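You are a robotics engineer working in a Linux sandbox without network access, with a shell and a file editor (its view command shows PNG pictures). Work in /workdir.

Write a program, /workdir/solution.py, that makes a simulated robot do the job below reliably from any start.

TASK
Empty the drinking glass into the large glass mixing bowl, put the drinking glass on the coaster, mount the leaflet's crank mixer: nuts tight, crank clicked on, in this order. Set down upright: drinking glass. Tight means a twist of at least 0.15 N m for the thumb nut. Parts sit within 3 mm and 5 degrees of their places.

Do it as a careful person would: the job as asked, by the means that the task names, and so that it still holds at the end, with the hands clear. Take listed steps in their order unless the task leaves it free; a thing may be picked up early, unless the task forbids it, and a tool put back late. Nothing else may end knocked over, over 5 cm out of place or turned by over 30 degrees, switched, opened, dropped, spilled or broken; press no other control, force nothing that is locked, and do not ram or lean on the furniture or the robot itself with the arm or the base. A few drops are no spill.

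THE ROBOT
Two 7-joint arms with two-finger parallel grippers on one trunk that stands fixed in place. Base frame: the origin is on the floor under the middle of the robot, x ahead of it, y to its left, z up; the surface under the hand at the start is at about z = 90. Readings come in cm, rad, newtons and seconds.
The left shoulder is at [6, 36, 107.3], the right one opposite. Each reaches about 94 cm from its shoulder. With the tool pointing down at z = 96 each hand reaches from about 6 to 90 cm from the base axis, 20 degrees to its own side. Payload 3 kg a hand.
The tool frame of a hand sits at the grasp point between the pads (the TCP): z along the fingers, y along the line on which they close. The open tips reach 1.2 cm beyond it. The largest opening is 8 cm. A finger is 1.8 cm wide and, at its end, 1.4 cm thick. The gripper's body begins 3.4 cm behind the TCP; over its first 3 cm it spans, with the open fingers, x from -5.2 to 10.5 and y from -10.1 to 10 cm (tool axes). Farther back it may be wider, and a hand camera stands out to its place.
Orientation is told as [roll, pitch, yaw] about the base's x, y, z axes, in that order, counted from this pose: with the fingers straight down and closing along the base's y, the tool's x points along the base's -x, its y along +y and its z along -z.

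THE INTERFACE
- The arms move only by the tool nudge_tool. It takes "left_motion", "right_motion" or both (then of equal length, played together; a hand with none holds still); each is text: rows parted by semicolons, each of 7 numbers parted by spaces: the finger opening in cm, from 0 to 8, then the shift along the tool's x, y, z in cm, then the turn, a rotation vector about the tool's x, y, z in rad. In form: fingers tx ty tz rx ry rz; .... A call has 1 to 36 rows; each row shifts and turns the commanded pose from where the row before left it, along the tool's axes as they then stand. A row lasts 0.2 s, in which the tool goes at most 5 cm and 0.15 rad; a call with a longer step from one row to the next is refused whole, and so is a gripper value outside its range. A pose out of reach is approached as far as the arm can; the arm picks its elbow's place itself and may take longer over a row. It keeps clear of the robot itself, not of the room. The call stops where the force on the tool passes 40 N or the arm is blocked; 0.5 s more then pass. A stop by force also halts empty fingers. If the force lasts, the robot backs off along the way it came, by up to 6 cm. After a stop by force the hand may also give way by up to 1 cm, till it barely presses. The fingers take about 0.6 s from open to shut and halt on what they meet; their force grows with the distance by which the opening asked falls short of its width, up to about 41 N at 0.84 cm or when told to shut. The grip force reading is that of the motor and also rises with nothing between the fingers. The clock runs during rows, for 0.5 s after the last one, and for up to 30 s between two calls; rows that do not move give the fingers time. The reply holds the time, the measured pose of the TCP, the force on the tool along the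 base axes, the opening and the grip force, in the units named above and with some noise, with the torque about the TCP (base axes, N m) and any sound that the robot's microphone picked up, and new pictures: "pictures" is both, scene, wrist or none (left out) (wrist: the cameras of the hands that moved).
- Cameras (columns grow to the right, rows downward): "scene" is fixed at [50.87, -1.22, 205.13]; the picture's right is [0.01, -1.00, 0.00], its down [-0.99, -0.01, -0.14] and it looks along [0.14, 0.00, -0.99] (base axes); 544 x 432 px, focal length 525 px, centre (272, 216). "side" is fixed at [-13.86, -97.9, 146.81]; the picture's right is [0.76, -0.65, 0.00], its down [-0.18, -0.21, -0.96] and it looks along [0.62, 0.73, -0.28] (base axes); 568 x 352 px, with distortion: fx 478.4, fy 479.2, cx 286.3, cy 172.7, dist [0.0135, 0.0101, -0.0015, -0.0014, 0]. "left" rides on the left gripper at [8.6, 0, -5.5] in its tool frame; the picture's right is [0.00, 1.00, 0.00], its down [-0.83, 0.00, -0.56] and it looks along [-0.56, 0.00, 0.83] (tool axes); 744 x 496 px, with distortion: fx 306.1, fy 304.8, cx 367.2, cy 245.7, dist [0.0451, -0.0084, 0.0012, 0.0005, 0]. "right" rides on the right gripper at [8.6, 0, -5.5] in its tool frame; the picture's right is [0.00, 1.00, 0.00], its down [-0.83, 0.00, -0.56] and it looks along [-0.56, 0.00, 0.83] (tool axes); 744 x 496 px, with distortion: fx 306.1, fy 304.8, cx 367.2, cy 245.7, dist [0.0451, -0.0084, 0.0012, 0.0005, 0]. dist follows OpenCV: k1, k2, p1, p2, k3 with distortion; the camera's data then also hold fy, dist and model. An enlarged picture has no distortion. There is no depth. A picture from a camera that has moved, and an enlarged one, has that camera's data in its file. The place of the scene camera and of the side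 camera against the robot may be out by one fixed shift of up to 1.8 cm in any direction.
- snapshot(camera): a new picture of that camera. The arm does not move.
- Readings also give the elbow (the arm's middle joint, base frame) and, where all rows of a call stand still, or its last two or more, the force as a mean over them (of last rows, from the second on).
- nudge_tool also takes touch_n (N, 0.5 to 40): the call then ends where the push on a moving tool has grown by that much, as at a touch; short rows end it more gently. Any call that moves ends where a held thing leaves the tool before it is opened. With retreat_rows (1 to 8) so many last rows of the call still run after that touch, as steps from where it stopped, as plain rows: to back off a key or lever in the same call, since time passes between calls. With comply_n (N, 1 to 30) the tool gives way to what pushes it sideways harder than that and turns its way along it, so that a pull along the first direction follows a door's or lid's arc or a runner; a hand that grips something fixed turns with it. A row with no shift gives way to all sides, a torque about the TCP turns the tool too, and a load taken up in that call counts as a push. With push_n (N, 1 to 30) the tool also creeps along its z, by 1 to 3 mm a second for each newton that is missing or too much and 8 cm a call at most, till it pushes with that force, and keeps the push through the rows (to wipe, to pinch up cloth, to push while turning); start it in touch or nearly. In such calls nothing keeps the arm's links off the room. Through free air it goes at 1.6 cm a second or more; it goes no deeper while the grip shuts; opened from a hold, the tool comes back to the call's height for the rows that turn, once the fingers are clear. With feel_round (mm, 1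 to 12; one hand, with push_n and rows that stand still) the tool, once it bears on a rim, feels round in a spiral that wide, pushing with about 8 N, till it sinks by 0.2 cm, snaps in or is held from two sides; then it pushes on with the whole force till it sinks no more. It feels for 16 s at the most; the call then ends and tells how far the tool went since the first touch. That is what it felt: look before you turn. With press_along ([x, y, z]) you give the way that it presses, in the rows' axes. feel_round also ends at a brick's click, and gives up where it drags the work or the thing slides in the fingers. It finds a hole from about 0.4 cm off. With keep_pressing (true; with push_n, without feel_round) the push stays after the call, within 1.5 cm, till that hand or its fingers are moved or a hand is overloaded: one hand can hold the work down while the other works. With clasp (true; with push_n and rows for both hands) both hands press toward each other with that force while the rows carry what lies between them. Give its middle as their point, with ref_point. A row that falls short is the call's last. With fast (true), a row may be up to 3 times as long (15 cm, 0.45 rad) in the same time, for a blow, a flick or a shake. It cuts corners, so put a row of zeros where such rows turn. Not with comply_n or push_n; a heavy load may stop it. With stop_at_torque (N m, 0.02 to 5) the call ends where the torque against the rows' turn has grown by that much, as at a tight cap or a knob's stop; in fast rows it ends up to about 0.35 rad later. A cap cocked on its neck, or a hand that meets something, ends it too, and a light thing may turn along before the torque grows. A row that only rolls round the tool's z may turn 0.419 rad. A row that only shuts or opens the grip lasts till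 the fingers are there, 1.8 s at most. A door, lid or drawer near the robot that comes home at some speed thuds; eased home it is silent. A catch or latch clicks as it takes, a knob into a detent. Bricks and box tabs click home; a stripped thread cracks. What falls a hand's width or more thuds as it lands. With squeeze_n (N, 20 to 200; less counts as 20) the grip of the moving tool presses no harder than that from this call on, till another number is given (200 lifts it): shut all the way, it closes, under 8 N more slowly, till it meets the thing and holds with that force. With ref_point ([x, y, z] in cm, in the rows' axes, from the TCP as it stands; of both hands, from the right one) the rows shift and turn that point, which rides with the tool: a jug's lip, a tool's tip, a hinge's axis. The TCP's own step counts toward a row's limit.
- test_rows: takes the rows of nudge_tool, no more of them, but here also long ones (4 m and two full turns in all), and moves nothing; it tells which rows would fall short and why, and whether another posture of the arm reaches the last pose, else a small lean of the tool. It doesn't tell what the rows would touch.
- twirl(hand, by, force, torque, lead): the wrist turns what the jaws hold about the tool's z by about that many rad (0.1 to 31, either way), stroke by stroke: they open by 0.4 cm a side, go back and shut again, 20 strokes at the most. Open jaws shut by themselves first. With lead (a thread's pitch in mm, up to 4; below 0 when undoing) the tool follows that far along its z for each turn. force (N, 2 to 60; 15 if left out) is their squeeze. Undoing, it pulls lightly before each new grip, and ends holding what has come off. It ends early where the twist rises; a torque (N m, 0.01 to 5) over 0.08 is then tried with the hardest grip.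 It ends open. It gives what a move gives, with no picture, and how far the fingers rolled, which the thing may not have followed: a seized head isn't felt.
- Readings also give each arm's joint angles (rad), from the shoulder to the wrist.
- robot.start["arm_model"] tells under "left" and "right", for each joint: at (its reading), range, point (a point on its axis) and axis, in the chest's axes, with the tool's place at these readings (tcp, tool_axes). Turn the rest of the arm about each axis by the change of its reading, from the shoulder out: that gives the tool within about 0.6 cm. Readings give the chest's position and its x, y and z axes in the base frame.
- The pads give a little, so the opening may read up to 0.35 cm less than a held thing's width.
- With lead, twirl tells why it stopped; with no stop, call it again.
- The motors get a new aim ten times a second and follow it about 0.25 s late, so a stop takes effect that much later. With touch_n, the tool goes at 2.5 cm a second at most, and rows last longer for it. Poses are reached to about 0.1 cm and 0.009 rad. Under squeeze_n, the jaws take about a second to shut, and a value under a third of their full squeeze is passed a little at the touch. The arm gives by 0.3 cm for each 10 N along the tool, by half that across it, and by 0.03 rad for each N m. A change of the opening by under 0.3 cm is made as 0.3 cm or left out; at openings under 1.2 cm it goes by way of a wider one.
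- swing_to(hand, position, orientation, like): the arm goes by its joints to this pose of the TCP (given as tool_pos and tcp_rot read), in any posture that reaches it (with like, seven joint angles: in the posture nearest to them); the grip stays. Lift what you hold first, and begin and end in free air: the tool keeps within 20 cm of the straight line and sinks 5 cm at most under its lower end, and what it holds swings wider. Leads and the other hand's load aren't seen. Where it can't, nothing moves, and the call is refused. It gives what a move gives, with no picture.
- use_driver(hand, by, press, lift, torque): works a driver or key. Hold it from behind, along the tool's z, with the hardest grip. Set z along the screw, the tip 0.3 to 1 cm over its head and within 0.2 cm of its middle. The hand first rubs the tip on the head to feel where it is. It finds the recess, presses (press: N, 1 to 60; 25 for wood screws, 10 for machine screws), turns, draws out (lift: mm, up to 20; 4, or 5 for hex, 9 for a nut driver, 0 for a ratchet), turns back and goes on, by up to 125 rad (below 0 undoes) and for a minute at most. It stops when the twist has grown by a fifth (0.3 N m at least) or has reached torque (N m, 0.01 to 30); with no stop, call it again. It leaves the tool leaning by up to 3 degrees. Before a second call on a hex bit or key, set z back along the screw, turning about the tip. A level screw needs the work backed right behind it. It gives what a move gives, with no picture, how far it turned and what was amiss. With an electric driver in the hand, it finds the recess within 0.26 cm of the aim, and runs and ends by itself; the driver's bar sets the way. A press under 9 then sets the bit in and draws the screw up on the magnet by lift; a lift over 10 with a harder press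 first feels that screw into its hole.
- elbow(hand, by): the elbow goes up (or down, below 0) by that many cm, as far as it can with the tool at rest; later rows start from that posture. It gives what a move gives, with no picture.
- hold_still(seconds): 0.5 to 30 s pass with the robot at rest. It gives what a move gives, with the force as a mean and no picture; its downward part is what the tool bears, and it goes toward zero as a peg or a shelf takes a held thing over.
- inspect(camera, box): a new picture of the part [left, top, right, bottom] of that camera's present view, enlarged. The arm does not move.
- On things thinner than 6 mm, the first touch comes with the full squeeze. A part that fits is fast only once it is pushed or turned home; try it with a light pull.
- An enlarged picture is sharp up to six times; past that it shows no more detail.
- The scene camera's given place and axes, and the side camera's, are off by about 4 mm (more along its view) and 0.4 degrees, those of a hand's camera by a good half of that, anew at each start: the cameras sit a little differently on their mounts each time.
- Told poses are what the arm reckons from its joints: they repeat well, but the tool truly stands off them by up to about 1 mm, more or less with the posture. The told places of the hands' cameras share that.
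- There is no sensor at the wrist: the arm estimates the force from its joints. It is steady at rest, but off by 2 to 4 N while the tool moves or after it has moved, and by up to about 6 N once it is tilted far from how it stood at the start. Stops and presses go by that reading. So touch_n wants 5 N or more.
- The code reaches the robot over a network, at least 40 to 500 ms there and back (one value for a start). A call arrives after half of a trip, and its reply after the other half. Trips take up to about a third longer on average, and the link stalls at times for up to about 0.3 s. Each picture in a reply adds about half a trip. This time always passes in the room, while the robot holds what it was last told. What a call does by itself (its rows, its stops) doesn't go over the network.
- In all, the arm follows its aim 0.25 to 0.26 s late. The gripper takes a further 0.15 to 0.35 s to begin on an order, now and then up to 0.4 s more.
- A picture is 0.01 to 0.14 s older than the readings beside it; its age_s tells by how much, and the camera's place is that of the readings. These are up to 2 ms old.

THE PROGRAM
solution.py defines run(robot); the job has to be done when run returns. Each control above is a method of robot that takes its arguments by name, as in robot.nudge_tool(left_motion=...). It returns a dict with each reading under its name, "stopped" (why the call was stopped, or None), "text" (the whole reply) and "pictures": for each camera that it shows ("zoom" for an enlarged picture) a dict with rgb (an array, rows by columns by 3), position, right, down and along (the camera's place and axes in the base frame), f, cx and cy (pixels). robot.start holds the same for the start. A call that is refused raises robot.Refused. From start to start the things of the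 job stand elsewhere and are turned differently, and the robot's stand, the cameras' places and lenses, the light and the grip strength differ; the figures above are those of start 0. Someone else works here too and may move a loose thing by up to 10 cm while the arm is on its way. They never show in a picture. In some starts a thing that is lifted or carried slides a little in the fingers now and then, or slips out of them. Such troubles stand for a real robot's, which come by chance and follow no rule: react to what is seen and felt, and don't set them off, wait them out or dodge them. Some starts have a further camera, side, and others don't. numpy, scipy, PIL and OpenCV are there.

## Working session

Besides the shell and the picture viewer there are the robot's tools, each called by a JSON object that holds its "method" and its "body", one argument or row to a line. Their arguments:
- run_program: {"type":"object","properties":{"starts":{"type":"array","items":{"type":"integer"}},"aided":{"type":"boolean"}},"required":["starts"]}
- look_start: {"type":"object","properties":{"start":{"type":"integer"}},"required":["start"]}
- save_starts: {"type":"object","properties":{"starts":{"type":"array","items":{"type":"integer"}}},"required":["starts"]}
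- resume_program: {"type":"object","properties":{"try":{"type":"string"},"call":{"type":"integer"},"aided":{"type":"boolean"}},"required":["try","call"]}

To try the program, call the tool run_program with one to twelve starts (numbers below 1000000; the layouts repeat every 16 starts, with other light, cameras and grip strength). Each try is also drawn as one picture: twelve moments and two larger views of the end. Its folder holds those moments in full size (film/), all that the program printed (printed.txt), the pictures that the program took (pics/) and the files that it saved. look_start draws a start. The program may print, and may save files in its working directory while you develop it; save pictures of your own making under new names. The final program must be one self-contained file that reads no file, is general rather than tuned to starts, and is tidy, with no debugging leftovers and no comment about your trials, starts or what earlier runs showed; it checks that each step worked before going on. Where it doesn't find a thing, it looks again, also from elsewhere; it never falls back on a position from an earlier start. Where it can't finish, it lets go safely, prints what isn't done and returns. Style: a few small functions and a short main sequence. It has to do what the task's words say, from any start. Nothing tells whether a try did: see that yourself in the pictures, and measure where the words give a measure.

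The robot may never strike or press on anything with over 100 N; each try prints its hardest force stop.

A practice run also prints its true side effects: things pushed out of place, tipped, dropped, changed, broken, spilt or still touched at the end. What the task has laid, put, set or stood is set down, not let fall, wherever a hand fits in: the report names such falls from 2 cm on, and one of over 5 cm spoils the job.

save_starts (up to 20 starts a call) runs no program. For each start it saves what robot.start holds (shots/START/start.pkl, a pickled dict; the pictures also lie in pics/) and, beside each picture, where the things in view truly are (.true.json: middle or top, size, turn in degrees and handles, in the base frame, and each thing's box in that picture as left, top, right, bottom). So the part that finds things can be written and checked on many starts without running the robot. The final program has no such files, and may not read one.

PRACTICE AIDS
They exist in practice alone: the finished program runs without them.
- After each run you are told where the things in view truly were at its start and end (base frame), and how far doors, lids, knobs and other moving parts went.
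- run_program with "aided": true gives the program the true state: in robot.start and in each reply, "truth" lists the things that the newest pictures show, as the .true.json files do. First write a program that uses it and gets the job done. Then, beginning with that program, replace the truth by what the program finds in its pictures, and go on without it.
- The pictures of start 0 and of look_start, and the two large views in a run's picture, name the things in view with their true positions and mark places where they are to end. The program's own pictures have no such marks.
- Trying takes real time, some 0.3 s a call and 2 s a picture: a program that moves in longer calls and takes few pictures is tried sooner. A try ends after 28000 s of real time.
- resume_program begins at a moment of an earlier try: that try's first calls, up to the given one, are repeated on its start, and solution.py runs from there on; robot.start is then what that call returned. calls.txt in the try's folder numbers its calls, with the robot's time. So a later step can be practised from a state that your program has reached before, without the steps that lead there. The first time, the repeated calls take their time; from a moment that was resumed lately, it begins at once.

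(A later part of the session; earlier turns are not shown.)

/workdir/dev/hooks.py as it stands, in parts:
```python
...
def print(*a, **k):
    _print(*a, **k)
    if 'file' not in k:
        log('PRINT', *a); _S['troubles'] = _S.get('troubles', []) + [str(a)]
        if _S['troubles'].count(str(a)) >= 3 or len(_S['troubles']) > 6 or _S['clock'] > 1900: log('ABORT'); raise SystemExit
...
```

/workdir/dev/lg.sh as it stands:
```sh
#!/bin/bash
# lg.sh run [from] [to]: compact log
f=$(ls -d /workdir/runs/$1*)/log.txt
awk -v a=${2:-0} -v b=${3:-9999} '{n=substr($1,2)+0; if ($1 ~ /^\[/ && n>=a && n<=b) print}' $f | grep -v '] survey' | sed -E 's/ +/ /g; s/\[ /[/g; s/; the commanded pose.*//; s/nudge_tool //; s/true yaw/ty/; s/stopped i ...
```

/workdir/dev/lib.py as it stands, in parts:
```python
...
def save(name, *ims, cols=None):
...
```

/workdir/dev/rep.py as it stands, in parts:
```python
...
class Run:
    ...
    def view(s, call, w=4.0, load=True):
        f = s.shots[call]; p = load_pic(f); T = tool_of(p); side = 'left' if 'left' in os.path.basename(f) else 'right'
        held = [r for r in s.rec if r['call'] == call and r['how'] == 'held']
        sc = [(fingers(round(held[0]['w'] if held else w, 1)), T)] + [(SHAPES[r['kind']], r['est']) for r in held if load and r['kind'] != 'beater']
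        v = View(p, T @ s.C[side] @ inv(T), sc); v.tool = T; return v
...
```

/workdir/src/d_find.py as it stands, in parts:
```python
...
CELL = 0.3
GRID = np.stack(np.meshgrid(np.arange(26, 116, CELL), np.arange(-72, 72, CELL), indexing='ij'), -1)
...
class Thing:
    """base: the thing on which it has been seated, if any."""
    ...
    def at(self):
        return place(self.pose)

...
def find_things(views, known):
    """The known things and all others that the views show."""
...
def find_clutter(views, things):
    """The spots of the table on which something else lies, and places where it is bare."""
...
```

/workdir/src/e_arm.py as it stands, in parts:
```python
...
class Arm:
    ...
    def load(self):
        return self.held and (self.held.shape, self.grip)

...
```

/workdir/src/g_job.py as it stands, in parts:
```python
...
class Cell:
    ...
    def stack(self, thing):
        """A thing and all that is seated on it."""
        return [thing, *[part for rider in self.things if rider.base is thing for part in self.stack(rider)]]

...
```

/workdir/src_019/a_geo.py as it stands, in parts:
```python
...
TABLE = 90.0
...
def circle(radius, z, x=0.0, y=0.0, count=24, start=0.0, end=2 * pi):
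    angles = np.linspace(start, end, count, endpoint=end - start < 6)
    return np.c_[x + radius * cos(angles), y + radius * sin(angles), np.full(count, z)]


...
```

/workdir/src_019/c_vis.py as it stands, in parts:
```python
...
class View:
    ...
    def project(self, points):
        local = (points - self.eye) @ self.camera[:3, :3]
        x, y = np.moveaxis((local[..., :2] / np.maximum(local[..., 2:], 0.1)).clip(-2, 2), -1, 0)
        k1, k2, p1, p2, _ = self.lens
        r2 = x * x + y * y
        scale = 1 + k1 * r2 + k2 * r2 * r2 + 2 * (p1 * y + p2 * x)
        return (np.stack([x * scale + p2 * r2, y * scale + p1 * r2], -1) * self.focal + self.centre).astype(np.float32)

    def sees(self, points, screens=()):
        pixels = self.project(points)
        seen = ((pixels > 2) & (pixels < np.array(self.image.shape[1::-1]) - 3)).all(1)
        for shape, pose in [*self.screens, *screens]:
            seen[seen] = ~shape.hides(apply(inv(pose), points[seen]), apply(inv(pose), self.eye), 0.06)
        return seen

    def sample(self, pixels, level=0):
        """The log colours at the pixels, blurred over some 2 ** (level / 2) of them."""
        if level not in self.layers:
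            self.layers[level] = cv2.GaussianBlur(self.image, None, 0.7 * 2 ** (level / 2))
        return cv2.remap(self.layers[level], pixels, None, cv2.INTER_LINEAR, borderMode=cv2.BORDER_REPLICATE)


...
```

```bash
cd /workdir && cat > dev/cl1.py <<'E'
from rep import *
def survey_of(name):
    R = Run(name); st = pickle.load(open(R.dir + '/state_01.pkl', 'rb'))
    views = [R.view(c, 8.0, False) for c in sorted(R.shots)[:8]]
    f = f'/workdir/dev/sv_{name}.pkl'
    if not os.path.exists(f): pickle.dump([(t.kind, t.pose, t.score) for t in find_things(views, [])], open(f, 'wb'))
    return views, [Thing(*t) for t in pickle.load(open(f, 'rb'))]
def mosaic(views, z=1):
    pts = np.dstack([GRID, np.full(GRID.shape[:2], TABLE + z)]); tot = 0; n = 1e-6
    for v in views:
        seen = v.sees(pts[::2, ::2].reshape(-1, 3)).reshape(pts[::2, ::2].shape[:2]); seen = cv2.resize(seen.astype(np.float32), GRID.shape[1::-1]) > .99
        w = seen / norm(pts - v.eye, axis=2) ** 8
        tot = tot + w[..., None] * (np.exp(v.sample(v.project(pts))) - 16); n = n * 0 + w if np.isscalar(n) else n + w
    return (tot / (n[..., None] + 1e-30)).clip(0, 255).astype(np.uint8)
def draw(im, pts, col, k=2):
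    for p in pts: cv2.circle(im, (int((p[1] + 72) / CELL * k), int((p[0] - 26) / CELL * k)), 1, col, -1)
if __name__ == '__main__':
    ims = []
    for n in sys.argv[1:]:
        views, things = survey_of(n)
        im = cv2.resize(mosaic(views), None, fx=2, fy=2)
        cl, places = find_clutter(views, things)
        draw(im, cl, (255, 0, 255)); draw(im, places, (0, 255, 0)); ims.append(im[::-1, ::-1])
    save('m', *ims, cols=2)
E
cd dev && OMP_NUM_THREADS=1 python cl1.py 022_start16 022_start17 022_start19 022_start20
```

```text
(no output)
```

View /workdir/pics/m.png

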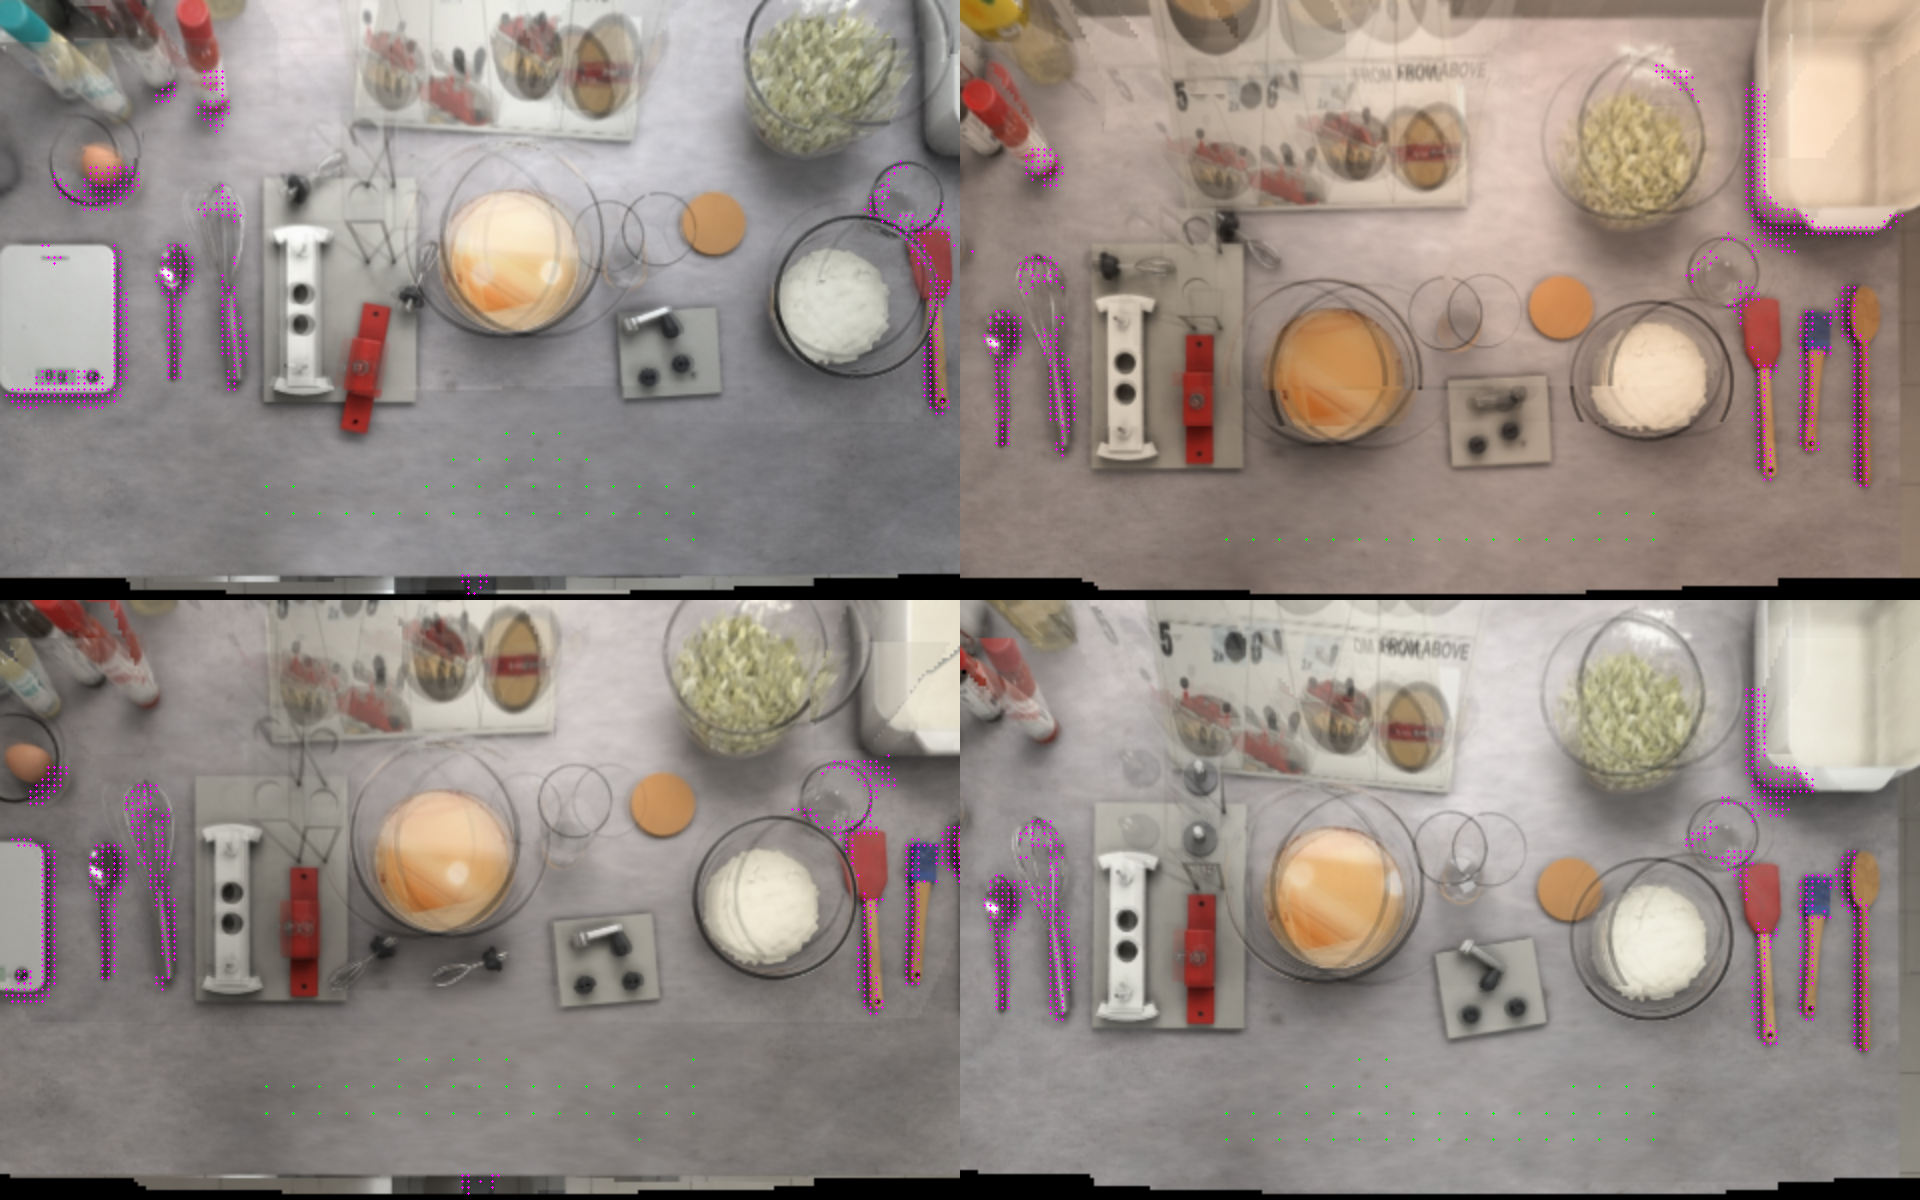

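```bash
cd /workdir && python - <<'E'
import json, glob
seen = {}
for f in sorted(glob.glob('shots/*/pics/*.true.json')):
    for t in (lambda j: j if isinstance(j, list) else j.get('things', j))(json.load(open(f))):
        if isinstance(t, dict) and 'whisk' in t.get('name', ''): seen[f.split('/')[1]] = {k: v for k, v in t.items() if k in ('centre', 'size', 'yaw', 'tilt')}
for k, v in seen.items(): print(k, v)
E
cat > dev/cl2.py <<'E'
from cl1 import *
ims = []
for n in sys.argv[1:]:
    views, things = survey_of(n)
    b = next(t for t in things if t.kind == 'mixer board')
    row = []
    for v in views[:2]:
        g = np.stack(np.meshgrid(np.arange(-20, 20, .1) + b.at[0], np.arange(8, 24, .1) + b.at[1], indexing='ij'), -1)
        pts = np.dstack([g, np.full(g.shape[:2], TABLE + 3)])
        row.append((np.exp(v.sample(v.project(pts))) - 16).clip(0, 255).astype(np.uint8)[::-1, ::-1])
    ims += row
save('m', *ims, cols=8)
E
cd dev && OMP_NUM_THREADS=1 python cl2.py 022_start16 022_start17 022_start19 022_start20 022_start21 022_start22 022_start25 022_start26
```

```text
11 {'centre': [67.8, 42.5, 92.2], 'size': [28.1, 6.6, 6.3], 'yaw': 4.0, 'tilt': 5}
14 {'centre': [62.8, 47.5, 92.2], 'size': [28.1, 6.6, 6.3], 'yaw': 4.0, 'tilt': 5}
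```

View /workdir/pics/m.png

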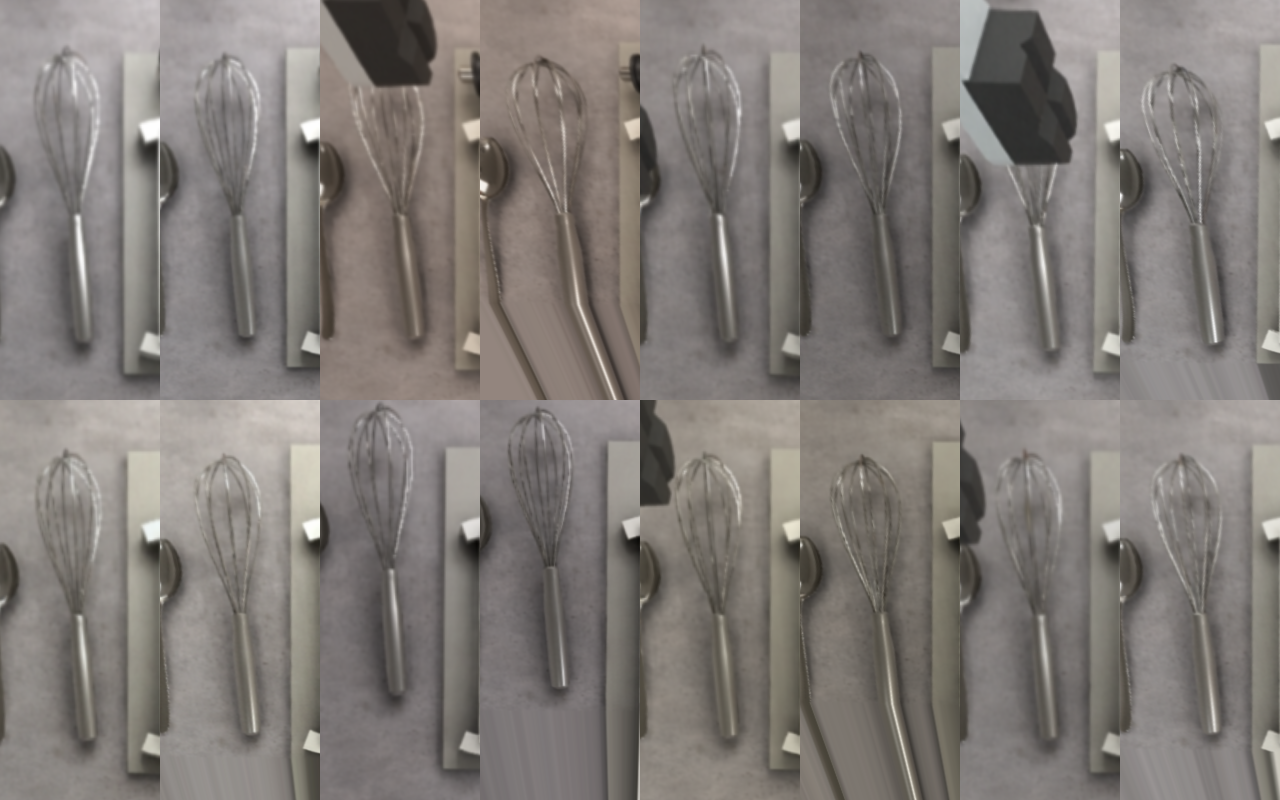

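```bash
cd /workdir && W=200 dev/lg.sh 022_start20 120 240 | cut -c1-190; echo; W=200 dev/lg.sh 022_start20 545 705 | cut -c1-190;  grep "survey" runs/022_start20/log.txt | sed -E 's/.*(glass:.*)/\1/' | cut -c1-220
```

```text
[122] left [70.16, 12.79, 103.23] F [0.4, 0.7, 1.2] op 1.3 ["r 16: TOUCH
[123] held beater [0.56, 0.59, 0.6] 0.6 slid 0.06 w 1.3 at [70.27 12.78 97.45] yaw -0.6 tilt 0.4 ERR [0.07 -0.02 -0.05] ty -92.0 tilt 0
[123] lowered True off [0.03 -0.05 -0.1 ] dist 0.14 q [0.33 0.44 0.02 1.55 -0.01 1.14 0.34]
[126] meas beater [0.64] n1 moved 0.11 at [70.3 12.78 97.49] yaw -0.2 tilt 0.7 ERR [0.1 -0.02 -0.01] ty -92.0 tilt 0
[126] put done
[126] ==== step 4 mount beater 2 clock 239.7 real 659
[129] planned in 0 s
[129] approach beater left w 1.4 use 2 [81.77 34.21 103.1 ] lean 1 yaw -0 None
[132] meas beater [0.69] n1 moved 0.08 at [81.81 34.25 97.33] yaw -0.0 tilt 0.4 ERR [0.11 -0.05 -0.07] ty -91.0 tilt 0
[135] meas beater [0.74] n2 moved 0.04 at [81.81 34.27 97.31] yaw -0.0 tilt 0.4 ERR [0.11 -0.03 -0.09] ty -91.0 tilt 0
[136] at [81.75 34.26 103.01] lean 0 yaw -0 q [0.12 0.76 -0.17 1.06 0.12 1.33 -0.03]
[138] meas beater [0.7] n1 moved 0.10 at [81.85 34.29 97.3 ] yaw -0.0 tilt 0.3 ERR [0.15 -0.01 -0.1 ] ty -91.0 tilt 0
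[138] closed 1.3 29.2
[140] held beater [0.42, 0.43, 0.47] 0.47 slid 0.01 w 1.3 at [78.7 34.18 112.01] yaw -0.0 tilt 0.3 ERR [-1. -0.02 -0.19] ty -92.0 tilt 12
[142] lower beater on bridge [70.16 17.12 103.27] lean 1 yaw -0
[144] held beater [0.36, 0.41, 0.43] 0.43 slid 0.10 w 1.3 at [70.3 17.13 108.04] yaw 0.1 tilt 0.4 ERR [-1. -0.07 -0.26] ty -92.0 tilt 13
[144] meas bridge [0.72] n1 moved 0.06 at [70.24 15.02 101.65] yaw -90.2 tilt 0.0 ERR [0.04 0.02 -0.05] ty -90.0 tilt 0
[148] left [70.06, 17.07, 112.57] F [1.6, -0.5, -0.1] op 1.3 ["r 4: TOUCH
[148] lowered False off [-0.05 -0.08 9.19] dist 9.21 q [0.42 0.35 -0.16 1.47 0.05 1.31 0.26]
[149] lower beater on bridge [70.13 17.16 103.38] lean 1 yaw -0
[151] held beater [0.37, 0.39, 0.41] 0.41 slid 0.01 w 1.3 at [70.3 17.17 108.22] yaw -0.0 tilt 0.1 ERR [-1. -0.03 -0.28] ty -92.0 tilt 13
[151] meas bridge [0.74] n1 moved 0.03 at [70.24 15.01 101.65] yaw -90.2 tilt 0.0 ERR [0.04 0.01 -0.05] ty -90.0 tilt 0
[155] left [70.12, 17.06, 112.62] F [-0.5, -1.7, 1.5] op 1.3 ["r 4: TOUCH
[155] lowered False off [-0.01 -0.09 9.25] dist 9.25 q [0.41 0.35 -0.15 1.46 0.05 1.32 0.25]
[156] lower beater on bridge [70.12 17.15 103.37] lean 1 yaw -0
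[158] held beater [0.37, 0.4, 0.41] 0.41 slid 0.07 w 1.3 at [70.29 17.13 108.25] yaw -0.1 tilt 0.1 ERR [-1.01 0.03 -0.25] ty -92.0 tilt 13
[158] meas bridge [0.72] n1 moved 0.02 at [70.23 15.01 101.65] yaw -90.2 tilt 0.0 ERR [0.03 0.01 -0.05] ty -90.0 tilt 0
[162] left [70.13, 17.14, 112.57] F [0.6, -1.4, 0.9] op 1.3 ["r 4: TOUCH
[162] lowered False off [0.02 -0.01 9.26] dist 9.27 q [0.41 0.35 -0.15 1.46 0.05 1.32 0.25]
[163] lower beater on bridge [70.12 17.15 103.31] lean 1 yaw -0
[165] held beater [0.4, 0.4, 0.46] 0.46 slid 0.50 w 1.3 at [70.49 17.27 108.18] yaw -0.1 tilt 2.7 ERR [-0.81 0.07 -0.22] ty -92.0 tilt 13
[165] meas bridge [0.73] n1 moved 0.03 at [70.24 14.99 101.65] yaw -90.2 tilt 0.0 ERR [0.04 -0.01 -0.05] ty -90.0 tilt 0
[167] held beater [0.44, 0.44, 0.46] 0.46 slid 0.01 w 1.3 at [70.24 17.14 108.15] yaw -0.1 tilt 0.2 ERR [-0.86 0.14 -0.25] ty -92.0 tilt 10
[167] meas bridge [0.74] n2 moved 0.03 at [70.24 15.01 101.65] yaw -90.2 tilt 0.0 ERR [0.04 0.01 -0.05] ty -90.0 tilt 0
[171] left [70.16, 17.14, 112.65] F [-0.9, -1.8, 0.2] op 1.3 ["r 4: TOUCH
[171] lowered False off [0.06 -0.03 9.29] dist 9.31 q [0.39 0.37 -0.14 1.43 0.08 1.36 0.23]
[172] lower beater on bridge [70.12 17.16 103.36] lean 2 yaw -0
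[174] held beater [0.44, 0.45, 0.47] 0.47 slid 0.01 w 1.3 at [70.25 17.14 108.08] yaw -0.2 tilt 0.2 ERR [-0.75 0.14 -0.32] ty -92.0 tilt 10
[174] meas bridge [0.73] n1 moved 0.02 at [70.24 15.02 101.65] yaw -90.2 tilt 0.0 ERR [0.04 0.02 -0.05] ty -90.0 tilt 0
[178] left [70.07, 17.25, 112.66] F [0.3, -1.2, 0.3] op 1.3 ["r 4: TOUCH
[178] lowered False off [-0.03 0.07 9.3 ] dist 9.32 q [0.39 0.36 -0.14 1.44 0.08 1.35 0.24]
[179] lower beater on bridge [70.12 17.17 103.36] lean 2 yaw -0
[181] held beater [0.43, 0.44, 0.46] 0.46 slid 0.01 w 1.3 at [70.22 17.23 108.21] yaw -0.2 tilt 0.2 ERR [-0.78 0.13 -0.19] ty -92.0 tilt 10
[181] meas bridge [0.72] n1 moved 0.03 at [70.26 15.02 101.65] yaw -90.2 tilt 0.0 ERR [0.06 0.02 -0.05] ty -90.0 tilt 0
[185] left [70.13, 17.17, 112.68] F [-1.4, -2.5, 1.0] op 1.3 ["r 4: TOUCH
[185] lowered False off [-0.02 0. 9.33] dist 9.33 q [0.38 0.38 -0.13 1.41 0.08 1.38 0.24]
[186] lower beater on bridge [70.14 17.17 103.35] lean 2 yaw -0
[188] held beater [0.45, 0.45, 0.47] 0.47 slid 0.01 w 1.3 at [70.22 17.2 108.2 ] yaw -0.2 tilt 0.2 ERR [-0.78 0.1 -0.2 ] ty -92.0 tilt 10
[188] meas bridge [0.73] n1 moved 0.02 at [70.25 15.01 101.65] yaw -90.2 tilt 0.0 ERR [0.05 0.01 -0.05] ty -90.0 tilt 0
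[192] left [70.14, 17.15, 112.68] F [-0.6, -0.1, 1.2] op 1.3 ["r 4: TOUCH
[192] lowered False off [-0. -0. 9.32] dist 9.33 q [0.38 0.38 -0.13 1.41 0.08 1.38 0.24]
[193] lower beater on bridge [70.13 17.15 103.36] lean 2 yaw -0
[195] held beater [0.45, 0.46, 0.47] 0.47 slid 0.00 w 1.3 at [70.29 17.15 108.18] yaw -0.6 tilt 0.6 ERR [-0.81 0.15 -0.22] ty -93.0 tilt 11
[195] meas bridge [0.71] n1 moved 0.03 at [70.24 15. 101.65] yaw -90.2 tilt 0.0 ERR [0.04 -0. -0.05] ty -90.0 tilt 0
[199] left [70.16, 17.13, 112.68] F [-0.4, -2.0, -0.7] op 1.3 ["r 3: TOUCH
[199] lowered False off [0.05 0. 9.33] dist 9.34 q [0.38 0.37 -0.13 1.42 0.07 1.37 0.24]
[200] lower beater on bridge [70.12 17.14 103.36] lean 2 yaw -0
[202] held beater [0.46, 0.46, 0.47] 0.47 slid 0.01 w 1.3 at [70.31 17.1 108.18] yaw -0.1 tilt 0.3 ERR [-0.79 0.1 -0.22] ty -92.0 tilt 11
[202] meas bridge [0.72] n1 moved 0.02 at [70.23 15.01 101.65] yaw -90.2 tilt 0.0 ERR [0.03 0.01 -0.05] ty -90.0 tilt 0
[206] left [70.15, 17.16, 112.69] F [-1.6, -1.0, 0.9] op 1.3 ["r 4: TOUCH
[206] lowered False off [0.03 0.02 9.33] dist 9.34 q [0.38 0.38 -0.13 1.41 0.08 1.38 0.24]
[207] TROUBLE in put the beater does not go home [0.72]
[207] PRINT the beater does not go home
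[207] LETGO
[209] held beater [0.45, 0.45, 0.47] 0.47 slid 0.00 w 1.3 at [70.26 17.13 108.07] yaw -0.2 tilt 0.3 ERR [-0.74 0.13 -0.23] ty -92.0 tilt 10
[239] lower beater on bridge [70.11 17.14 103.36] lean 2 yaw -0

[545] meas gearbox [0.6, 0.6, 0.6, 0.6, 0.6, 0.6, 0.6] n2 moved 0.39 at [70.58 14.93 104.38] yaw -89.9 tilt 0.0 ERR [0.08 -0.07 0.08] ty -90.0 tilt 0
[545] nuts [((102.43), np.True_), ((102.43), np.True_)] height 0.00 [[70.4, 23.2, 103.2], [70.4, 6.8, 103.2]]
[545] ==== step 11 centre clock 870.6 real 2090
[551] meas bowl [0.34, 0.41, 0.41, 0.42, 0.42, 0.33, 0.33] n1 moved 0.33 at [69.81 15.1 95.15] yaw -0.1 tilt 0.0 ERR [-0.19 0.1 -0.05] ty -90.0 tilt 0
[551] meas gearbox [0.61, 0.61, 0.61, 0.61, 0.61, 0.61, 0.61] n1 moved 0.22 at [70.45 15.06 104.38] yaw -90.1 tilt 0.0 ERR [-0.05 0.06 0.08] ty -90.0 tilt 0
[552] approach gearbox left w 4 use 2 [70.45 15.06 104.13] lean 0 yaw 90 None
[555] meas gearbox [0.65] n1 moved 0.07 at [70.45 15.08 104.38] yaw -90.1 tilt 0.0 ERR [-0.05 0.08 0.08] ty -90.0 tilt 0
[558] meas gearbox [0.67] n2 moved 0.11 at [70.44 15.16 104.38] yaw -90.0 tilt 0.0 ERR [-0.06 0.16 0.08] ty -90.0 tilt 0
[559] at [70.46 15.15 104.14] lean 0 yaw 90 q [0.25 0.42 0.07 1.56 -0.03 1.16 1.9 ]
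[561] meas gearbox [0.63] n1 moved 0.07 at [70.41 15.17 104.38] yaw -90.0 tilt 0.0 ERR [-0.09 0.17 0.08] ty -90.0 tilt 0
[561] closed 4.05 28.8
[568] meas bowl [0.44, 0.4, 0.34, 0.44, 0.44, 0.44, 0.35] n1 moved 0.04 at [69.82 15.1 95.15] yaw -0.1 tilt 0.0 ERR [-0.18 0.1 -0.05] ty -90.0 tilt 0
[568] meas gearbox [0.61, 0.61, 0.61, 0.61, 0.61, 0.61, 0.62] n1 moved 0.15 at [69.81 15.09 104.38] yaw -90.0 tilt 0.0 ERR [0.01 0.09 0.08] ty -90.0 tilt 0
[568] ==== step 12 mount crank clock 907.9 real 2167
[572] planned in 1 s
[572] approach crank right w 2.35 use 1 [58.17 -7.24 92.39] lean 14 yaw -34 None
[575] meas crank [0.69] n1 moved 0.25 at [60.96 -5.84 91.92] yaw -123.7 tilt 81.5 ERR [0.16 -0.14 -0.08] ty -124.0 tilt 82
[578] meas crank [0.69] n2 moved 0.13 at [60.91 -5.79 91.97] yaw -124.3 tilt 81.5 ERR [0.11 -0.09 -0.03] ty -124.0 tilt 82
[579] at [58.17 -7.33 92.33] lean 14 yaw -35 q [0.19 0.31 0.35 2.13 -0.52 0.65 1.53]
[581] meas crank [0.67] n1 moved 0.09 at [60.93 -5.83 91.98] yaw -123.8 tilt 82.0 ERR [0.13 -0.13 -0.02] ty -123.0 tilt 82
[581] closed 2.3 29.6
[583] held crank [0.66, 0.69, 0.69] 0.69 slid 0.05 w 2.3 at [60.89 -5.8 109.96] yaw -123.8 tilt 81.9 ERR [0.19 -0.1 -0.04] ty -123.0 tilt 82
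[585] test left hand would fall short: row 2, 3, 4, 5, 6, 7, 8, 9 (row 2: the arm would meet the other arm; short by 3.0 cm and 0.07 rad; another posture of the 
[586] test left hand would fall short: row 2, 3, 4, 5, 6, 7, 8, 9 (row 2: the arm would meet the other arm; short by 3.0 cm and 0.07 rad; another posture of the 
[587] test left hand would fall short: row 3, 4, 5, 6, 7, 8, 9, 10 (row 3: the arm would meet the other arm; short by 3.1 cm and 0.14 rad; another posture of the
[588] test left hand would fall short: row 3, 4, 5, 6, 7, 8, 9, 10 (row 3: the arm would meet the other arm; short by 3.1 cm and 0.14 rad; another posture of the
[590] test left hand would fall short: row 2, 3, 4, 5, 6, 7, 8, 9 (row 2: the arm would meet the other arm; short by 6.8 cm and 0.07 rad; another posture of the 
[591] test left hand would fall short: row 2, 3, 4, 5, 6, 7, 8, 9 (row 2: the arm would meet the other arm; short by 6.8 cm and 0.07 rad; another posture of the 
[592] test left hand would fall short: row 3, 4, 5, 6, 7, 8, 9, 10 (row 3: the arm would meet the other arm; short by 6.1 cm and 0.349 rad; another posture of th
[593] test left hand would fall short: row 3, 4, 5, 6, 7, 8, 9, 10 (row 3: the arm would meet the other arm; short by 6.1 cm and 0.349 rad; another posture of th
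[596] lower crank on table [40.77 14.35 93.82] lean 68 yaw -62
[598] held crank [0.45, 0.46, 0.61] 0.61 slid 0.17 w 2.3 at [43.13 15.89 94.32] yaw -150.3 tilt 0.6 ERR [0.13 -0.11 -0.18] ty -150.0 tilt 0
[603] held crank [0.64, 0.64, 0.63] 0.64 slid 0.01 w 2.3 at [42.97 16.04 92.17] yaw -149.7 tilt 0.2 ERR [0.07 -0.06 -0.13] ty -149.0 tilt 1
[603] lowered True off [-0.04 0.06 -0.13] dist 0.15 q [0.25 0.47 0.52 2.06 1.28 0.98 0.78]
[606] meas crank [0.63] n1 moved 0.13 at [43.01 15.96 92.24] yaw -149.6 tilt 1.1 ERR [0.11 -0.14 -0.06] ty -149.0 tilt 0
[606] put done
[609] planned in 0 s
[609] approach crank left w 2.2 use 2 [45.45 17.4 91.4 ] lean 1 yaw 30 None
[612] TROUBLE in measure the crank is not where it was [0.01, 0.01, 0.01, 0.01, 0.01, 0.01, 0.01, 0.01, 0.01]
[612] PRINT the crank is not where it was
[612] LETGO
[641] PRINT the crank is not to be seen
[641] LETGO
[673] planned in 0 s
[673] approach crank left w 2.2 use 2 [43.92 21.67 91.5 ] lean 0 yaw -19 None
[676] meas crank [0.61, 0.59, 0.6, 0.61, 0.62, 0.61, 0.59, 0.21, 0.24] n1 moved 0.13 at [41.13 22.62 92.27] yaw 161.7 tilt 0.3 ERR [0.03 -0.08 -0.03] ty 163.0 tilt 0
[679] meas crank [0.67] n2 moved 0.04 at [41.13 22.62 92.25] yaw 161.8 tilt 0.5 ERR [0.03 -0.08 -0.05] ty 163.0 tilt 0
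[680] at [43.84 21.78 91.49] lean 1 yaw -18 q [0.2 -0.14 0.17 2.7 0.03 0.59 0.02]
[682] meas crank [0.69] n1 moved 0.10 at [41.1 22.61 92.29] yaw 161.4 tilt 0.6 ERR [0.1 -0.09 -0.01] ty 162.0 tilt 0
[682] closed 2.15 28.8
[684] held crank [0.72, 0.72, 0.74] 0.74 slid 0.01 w 2.15 at [41.06 22.68 110.99] yaw 161.4 tilt 0.6 ERR [0.06 -0.12 -0.01] ty 162.0 tilt 1
[686] lower crank on gearbox [69.87 15.08 107.65] lean 0 yaw -90
[688] held crank [0.54, 0.63, 0.65] 0.65 slid 0.10 w 2.15 at [73.32 17.99 110.17] yaw 90.0 tilt 0.2 ERR [-0.08 -0.11 -0.03] ty 91.0 tilt 0
[690] held crank [0.56, 0.6, 0.63] 0.63 slid 0.07 w 2.15 at [66.43 17.88 110.07] yaw 90.0 tilt 0.2 ERR [-0.07 -0.02 -0.03] ty 91.0 tilt 0
[692] held crank [0.64, 0.64, 0.66] 0.66 slid 0.01 w 2.15 at [69.66 18.04 110.19] yaw 90.1 tilt 0.3 ERR [-0.04 -0.06 -0.01] ty 91.0 tilt 1
[692] meas gearbox [0.67] n3 moved 0.25 at [69.75 14.86 104.38] yaw -90.1 tilt 0.0 ERR [-0.05 -0.14 0.08] ty -90.0 tilt 0
[696] left [69.84, 14.85, 107.83] F [-0.1, -1.1, 0.0] op 2.15 ["r 10: TOUCH
[697] held crank [0.66, 0.66, 0.65] 0.66 slid 0.01 w 2.15 at [69.78 17.72 108.59] yaw 89.7 tilt 0.4 ERR [-0.02 -0.08 -0.01] ty 90.0 tilt 1
[697] lowered True off [0. 0.01 0.16] dist 0.18 q [0.22 0.39 0.12 1.52 -0.05 1.24 -1.22]
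[698] left {'push_n': 20} [69.85, 14.84, 106.9] F [-2.3, -0.1, 18.6] op 2.15 []
[699] left {'push_n': 30} [69.82, 14.85, 106.8] F [-5.5, 1.2, 29.5] op 2.15 ['heard: snap']
[700] left {'push_n': 5} [69.83, 14.85, 106.81] F [-0.3, -1.2, 4.6] op 2.15 []
[702] put done
[702] ==== step 13 withdraw clock 1087.5 real 2597
[702] LETGO
[705] end clock 1093.4 real 2611
glass:0.69@[73. -3.] nut:0.77@[54. -5.] nut:0.76@[ 55. -12.] beater:0.67@[75. 34.] beater:0.67@[82. 34.] crank:0.62@[64. -5.]
glass:0.69@[ 73. -20.] nut:0.77@[54. -5.] nut:0.76@[ 55. -12.] beater:0.67@[70. 13.] beater:0.67@[35. 45.] crank:0.62@[64. -5.] mixer board:0.52@[67. 41.] gearbox:0.66@[61. 36.]
glass:0.69@[ 73. -20.] nut:0.77@[70. 23.] nut:0.76@[70.  7.] beater:0.67@[70. 13.] beater:0.67@[70. 17.] mixer board:0.52@[67. 41.] gearbox:0.66@[70. 15.]
glass:0.69@[ 73. -20.] nut:0.77@[70. 23.] nut:0.76@[70.  7.] beater:0.67@[70. 13.] beater:0.67@[70. 17.] mixer board:0.52@[67. 41.] gearbox:0.66@[70. 15.] crank:0.54@[44. 22.]
```

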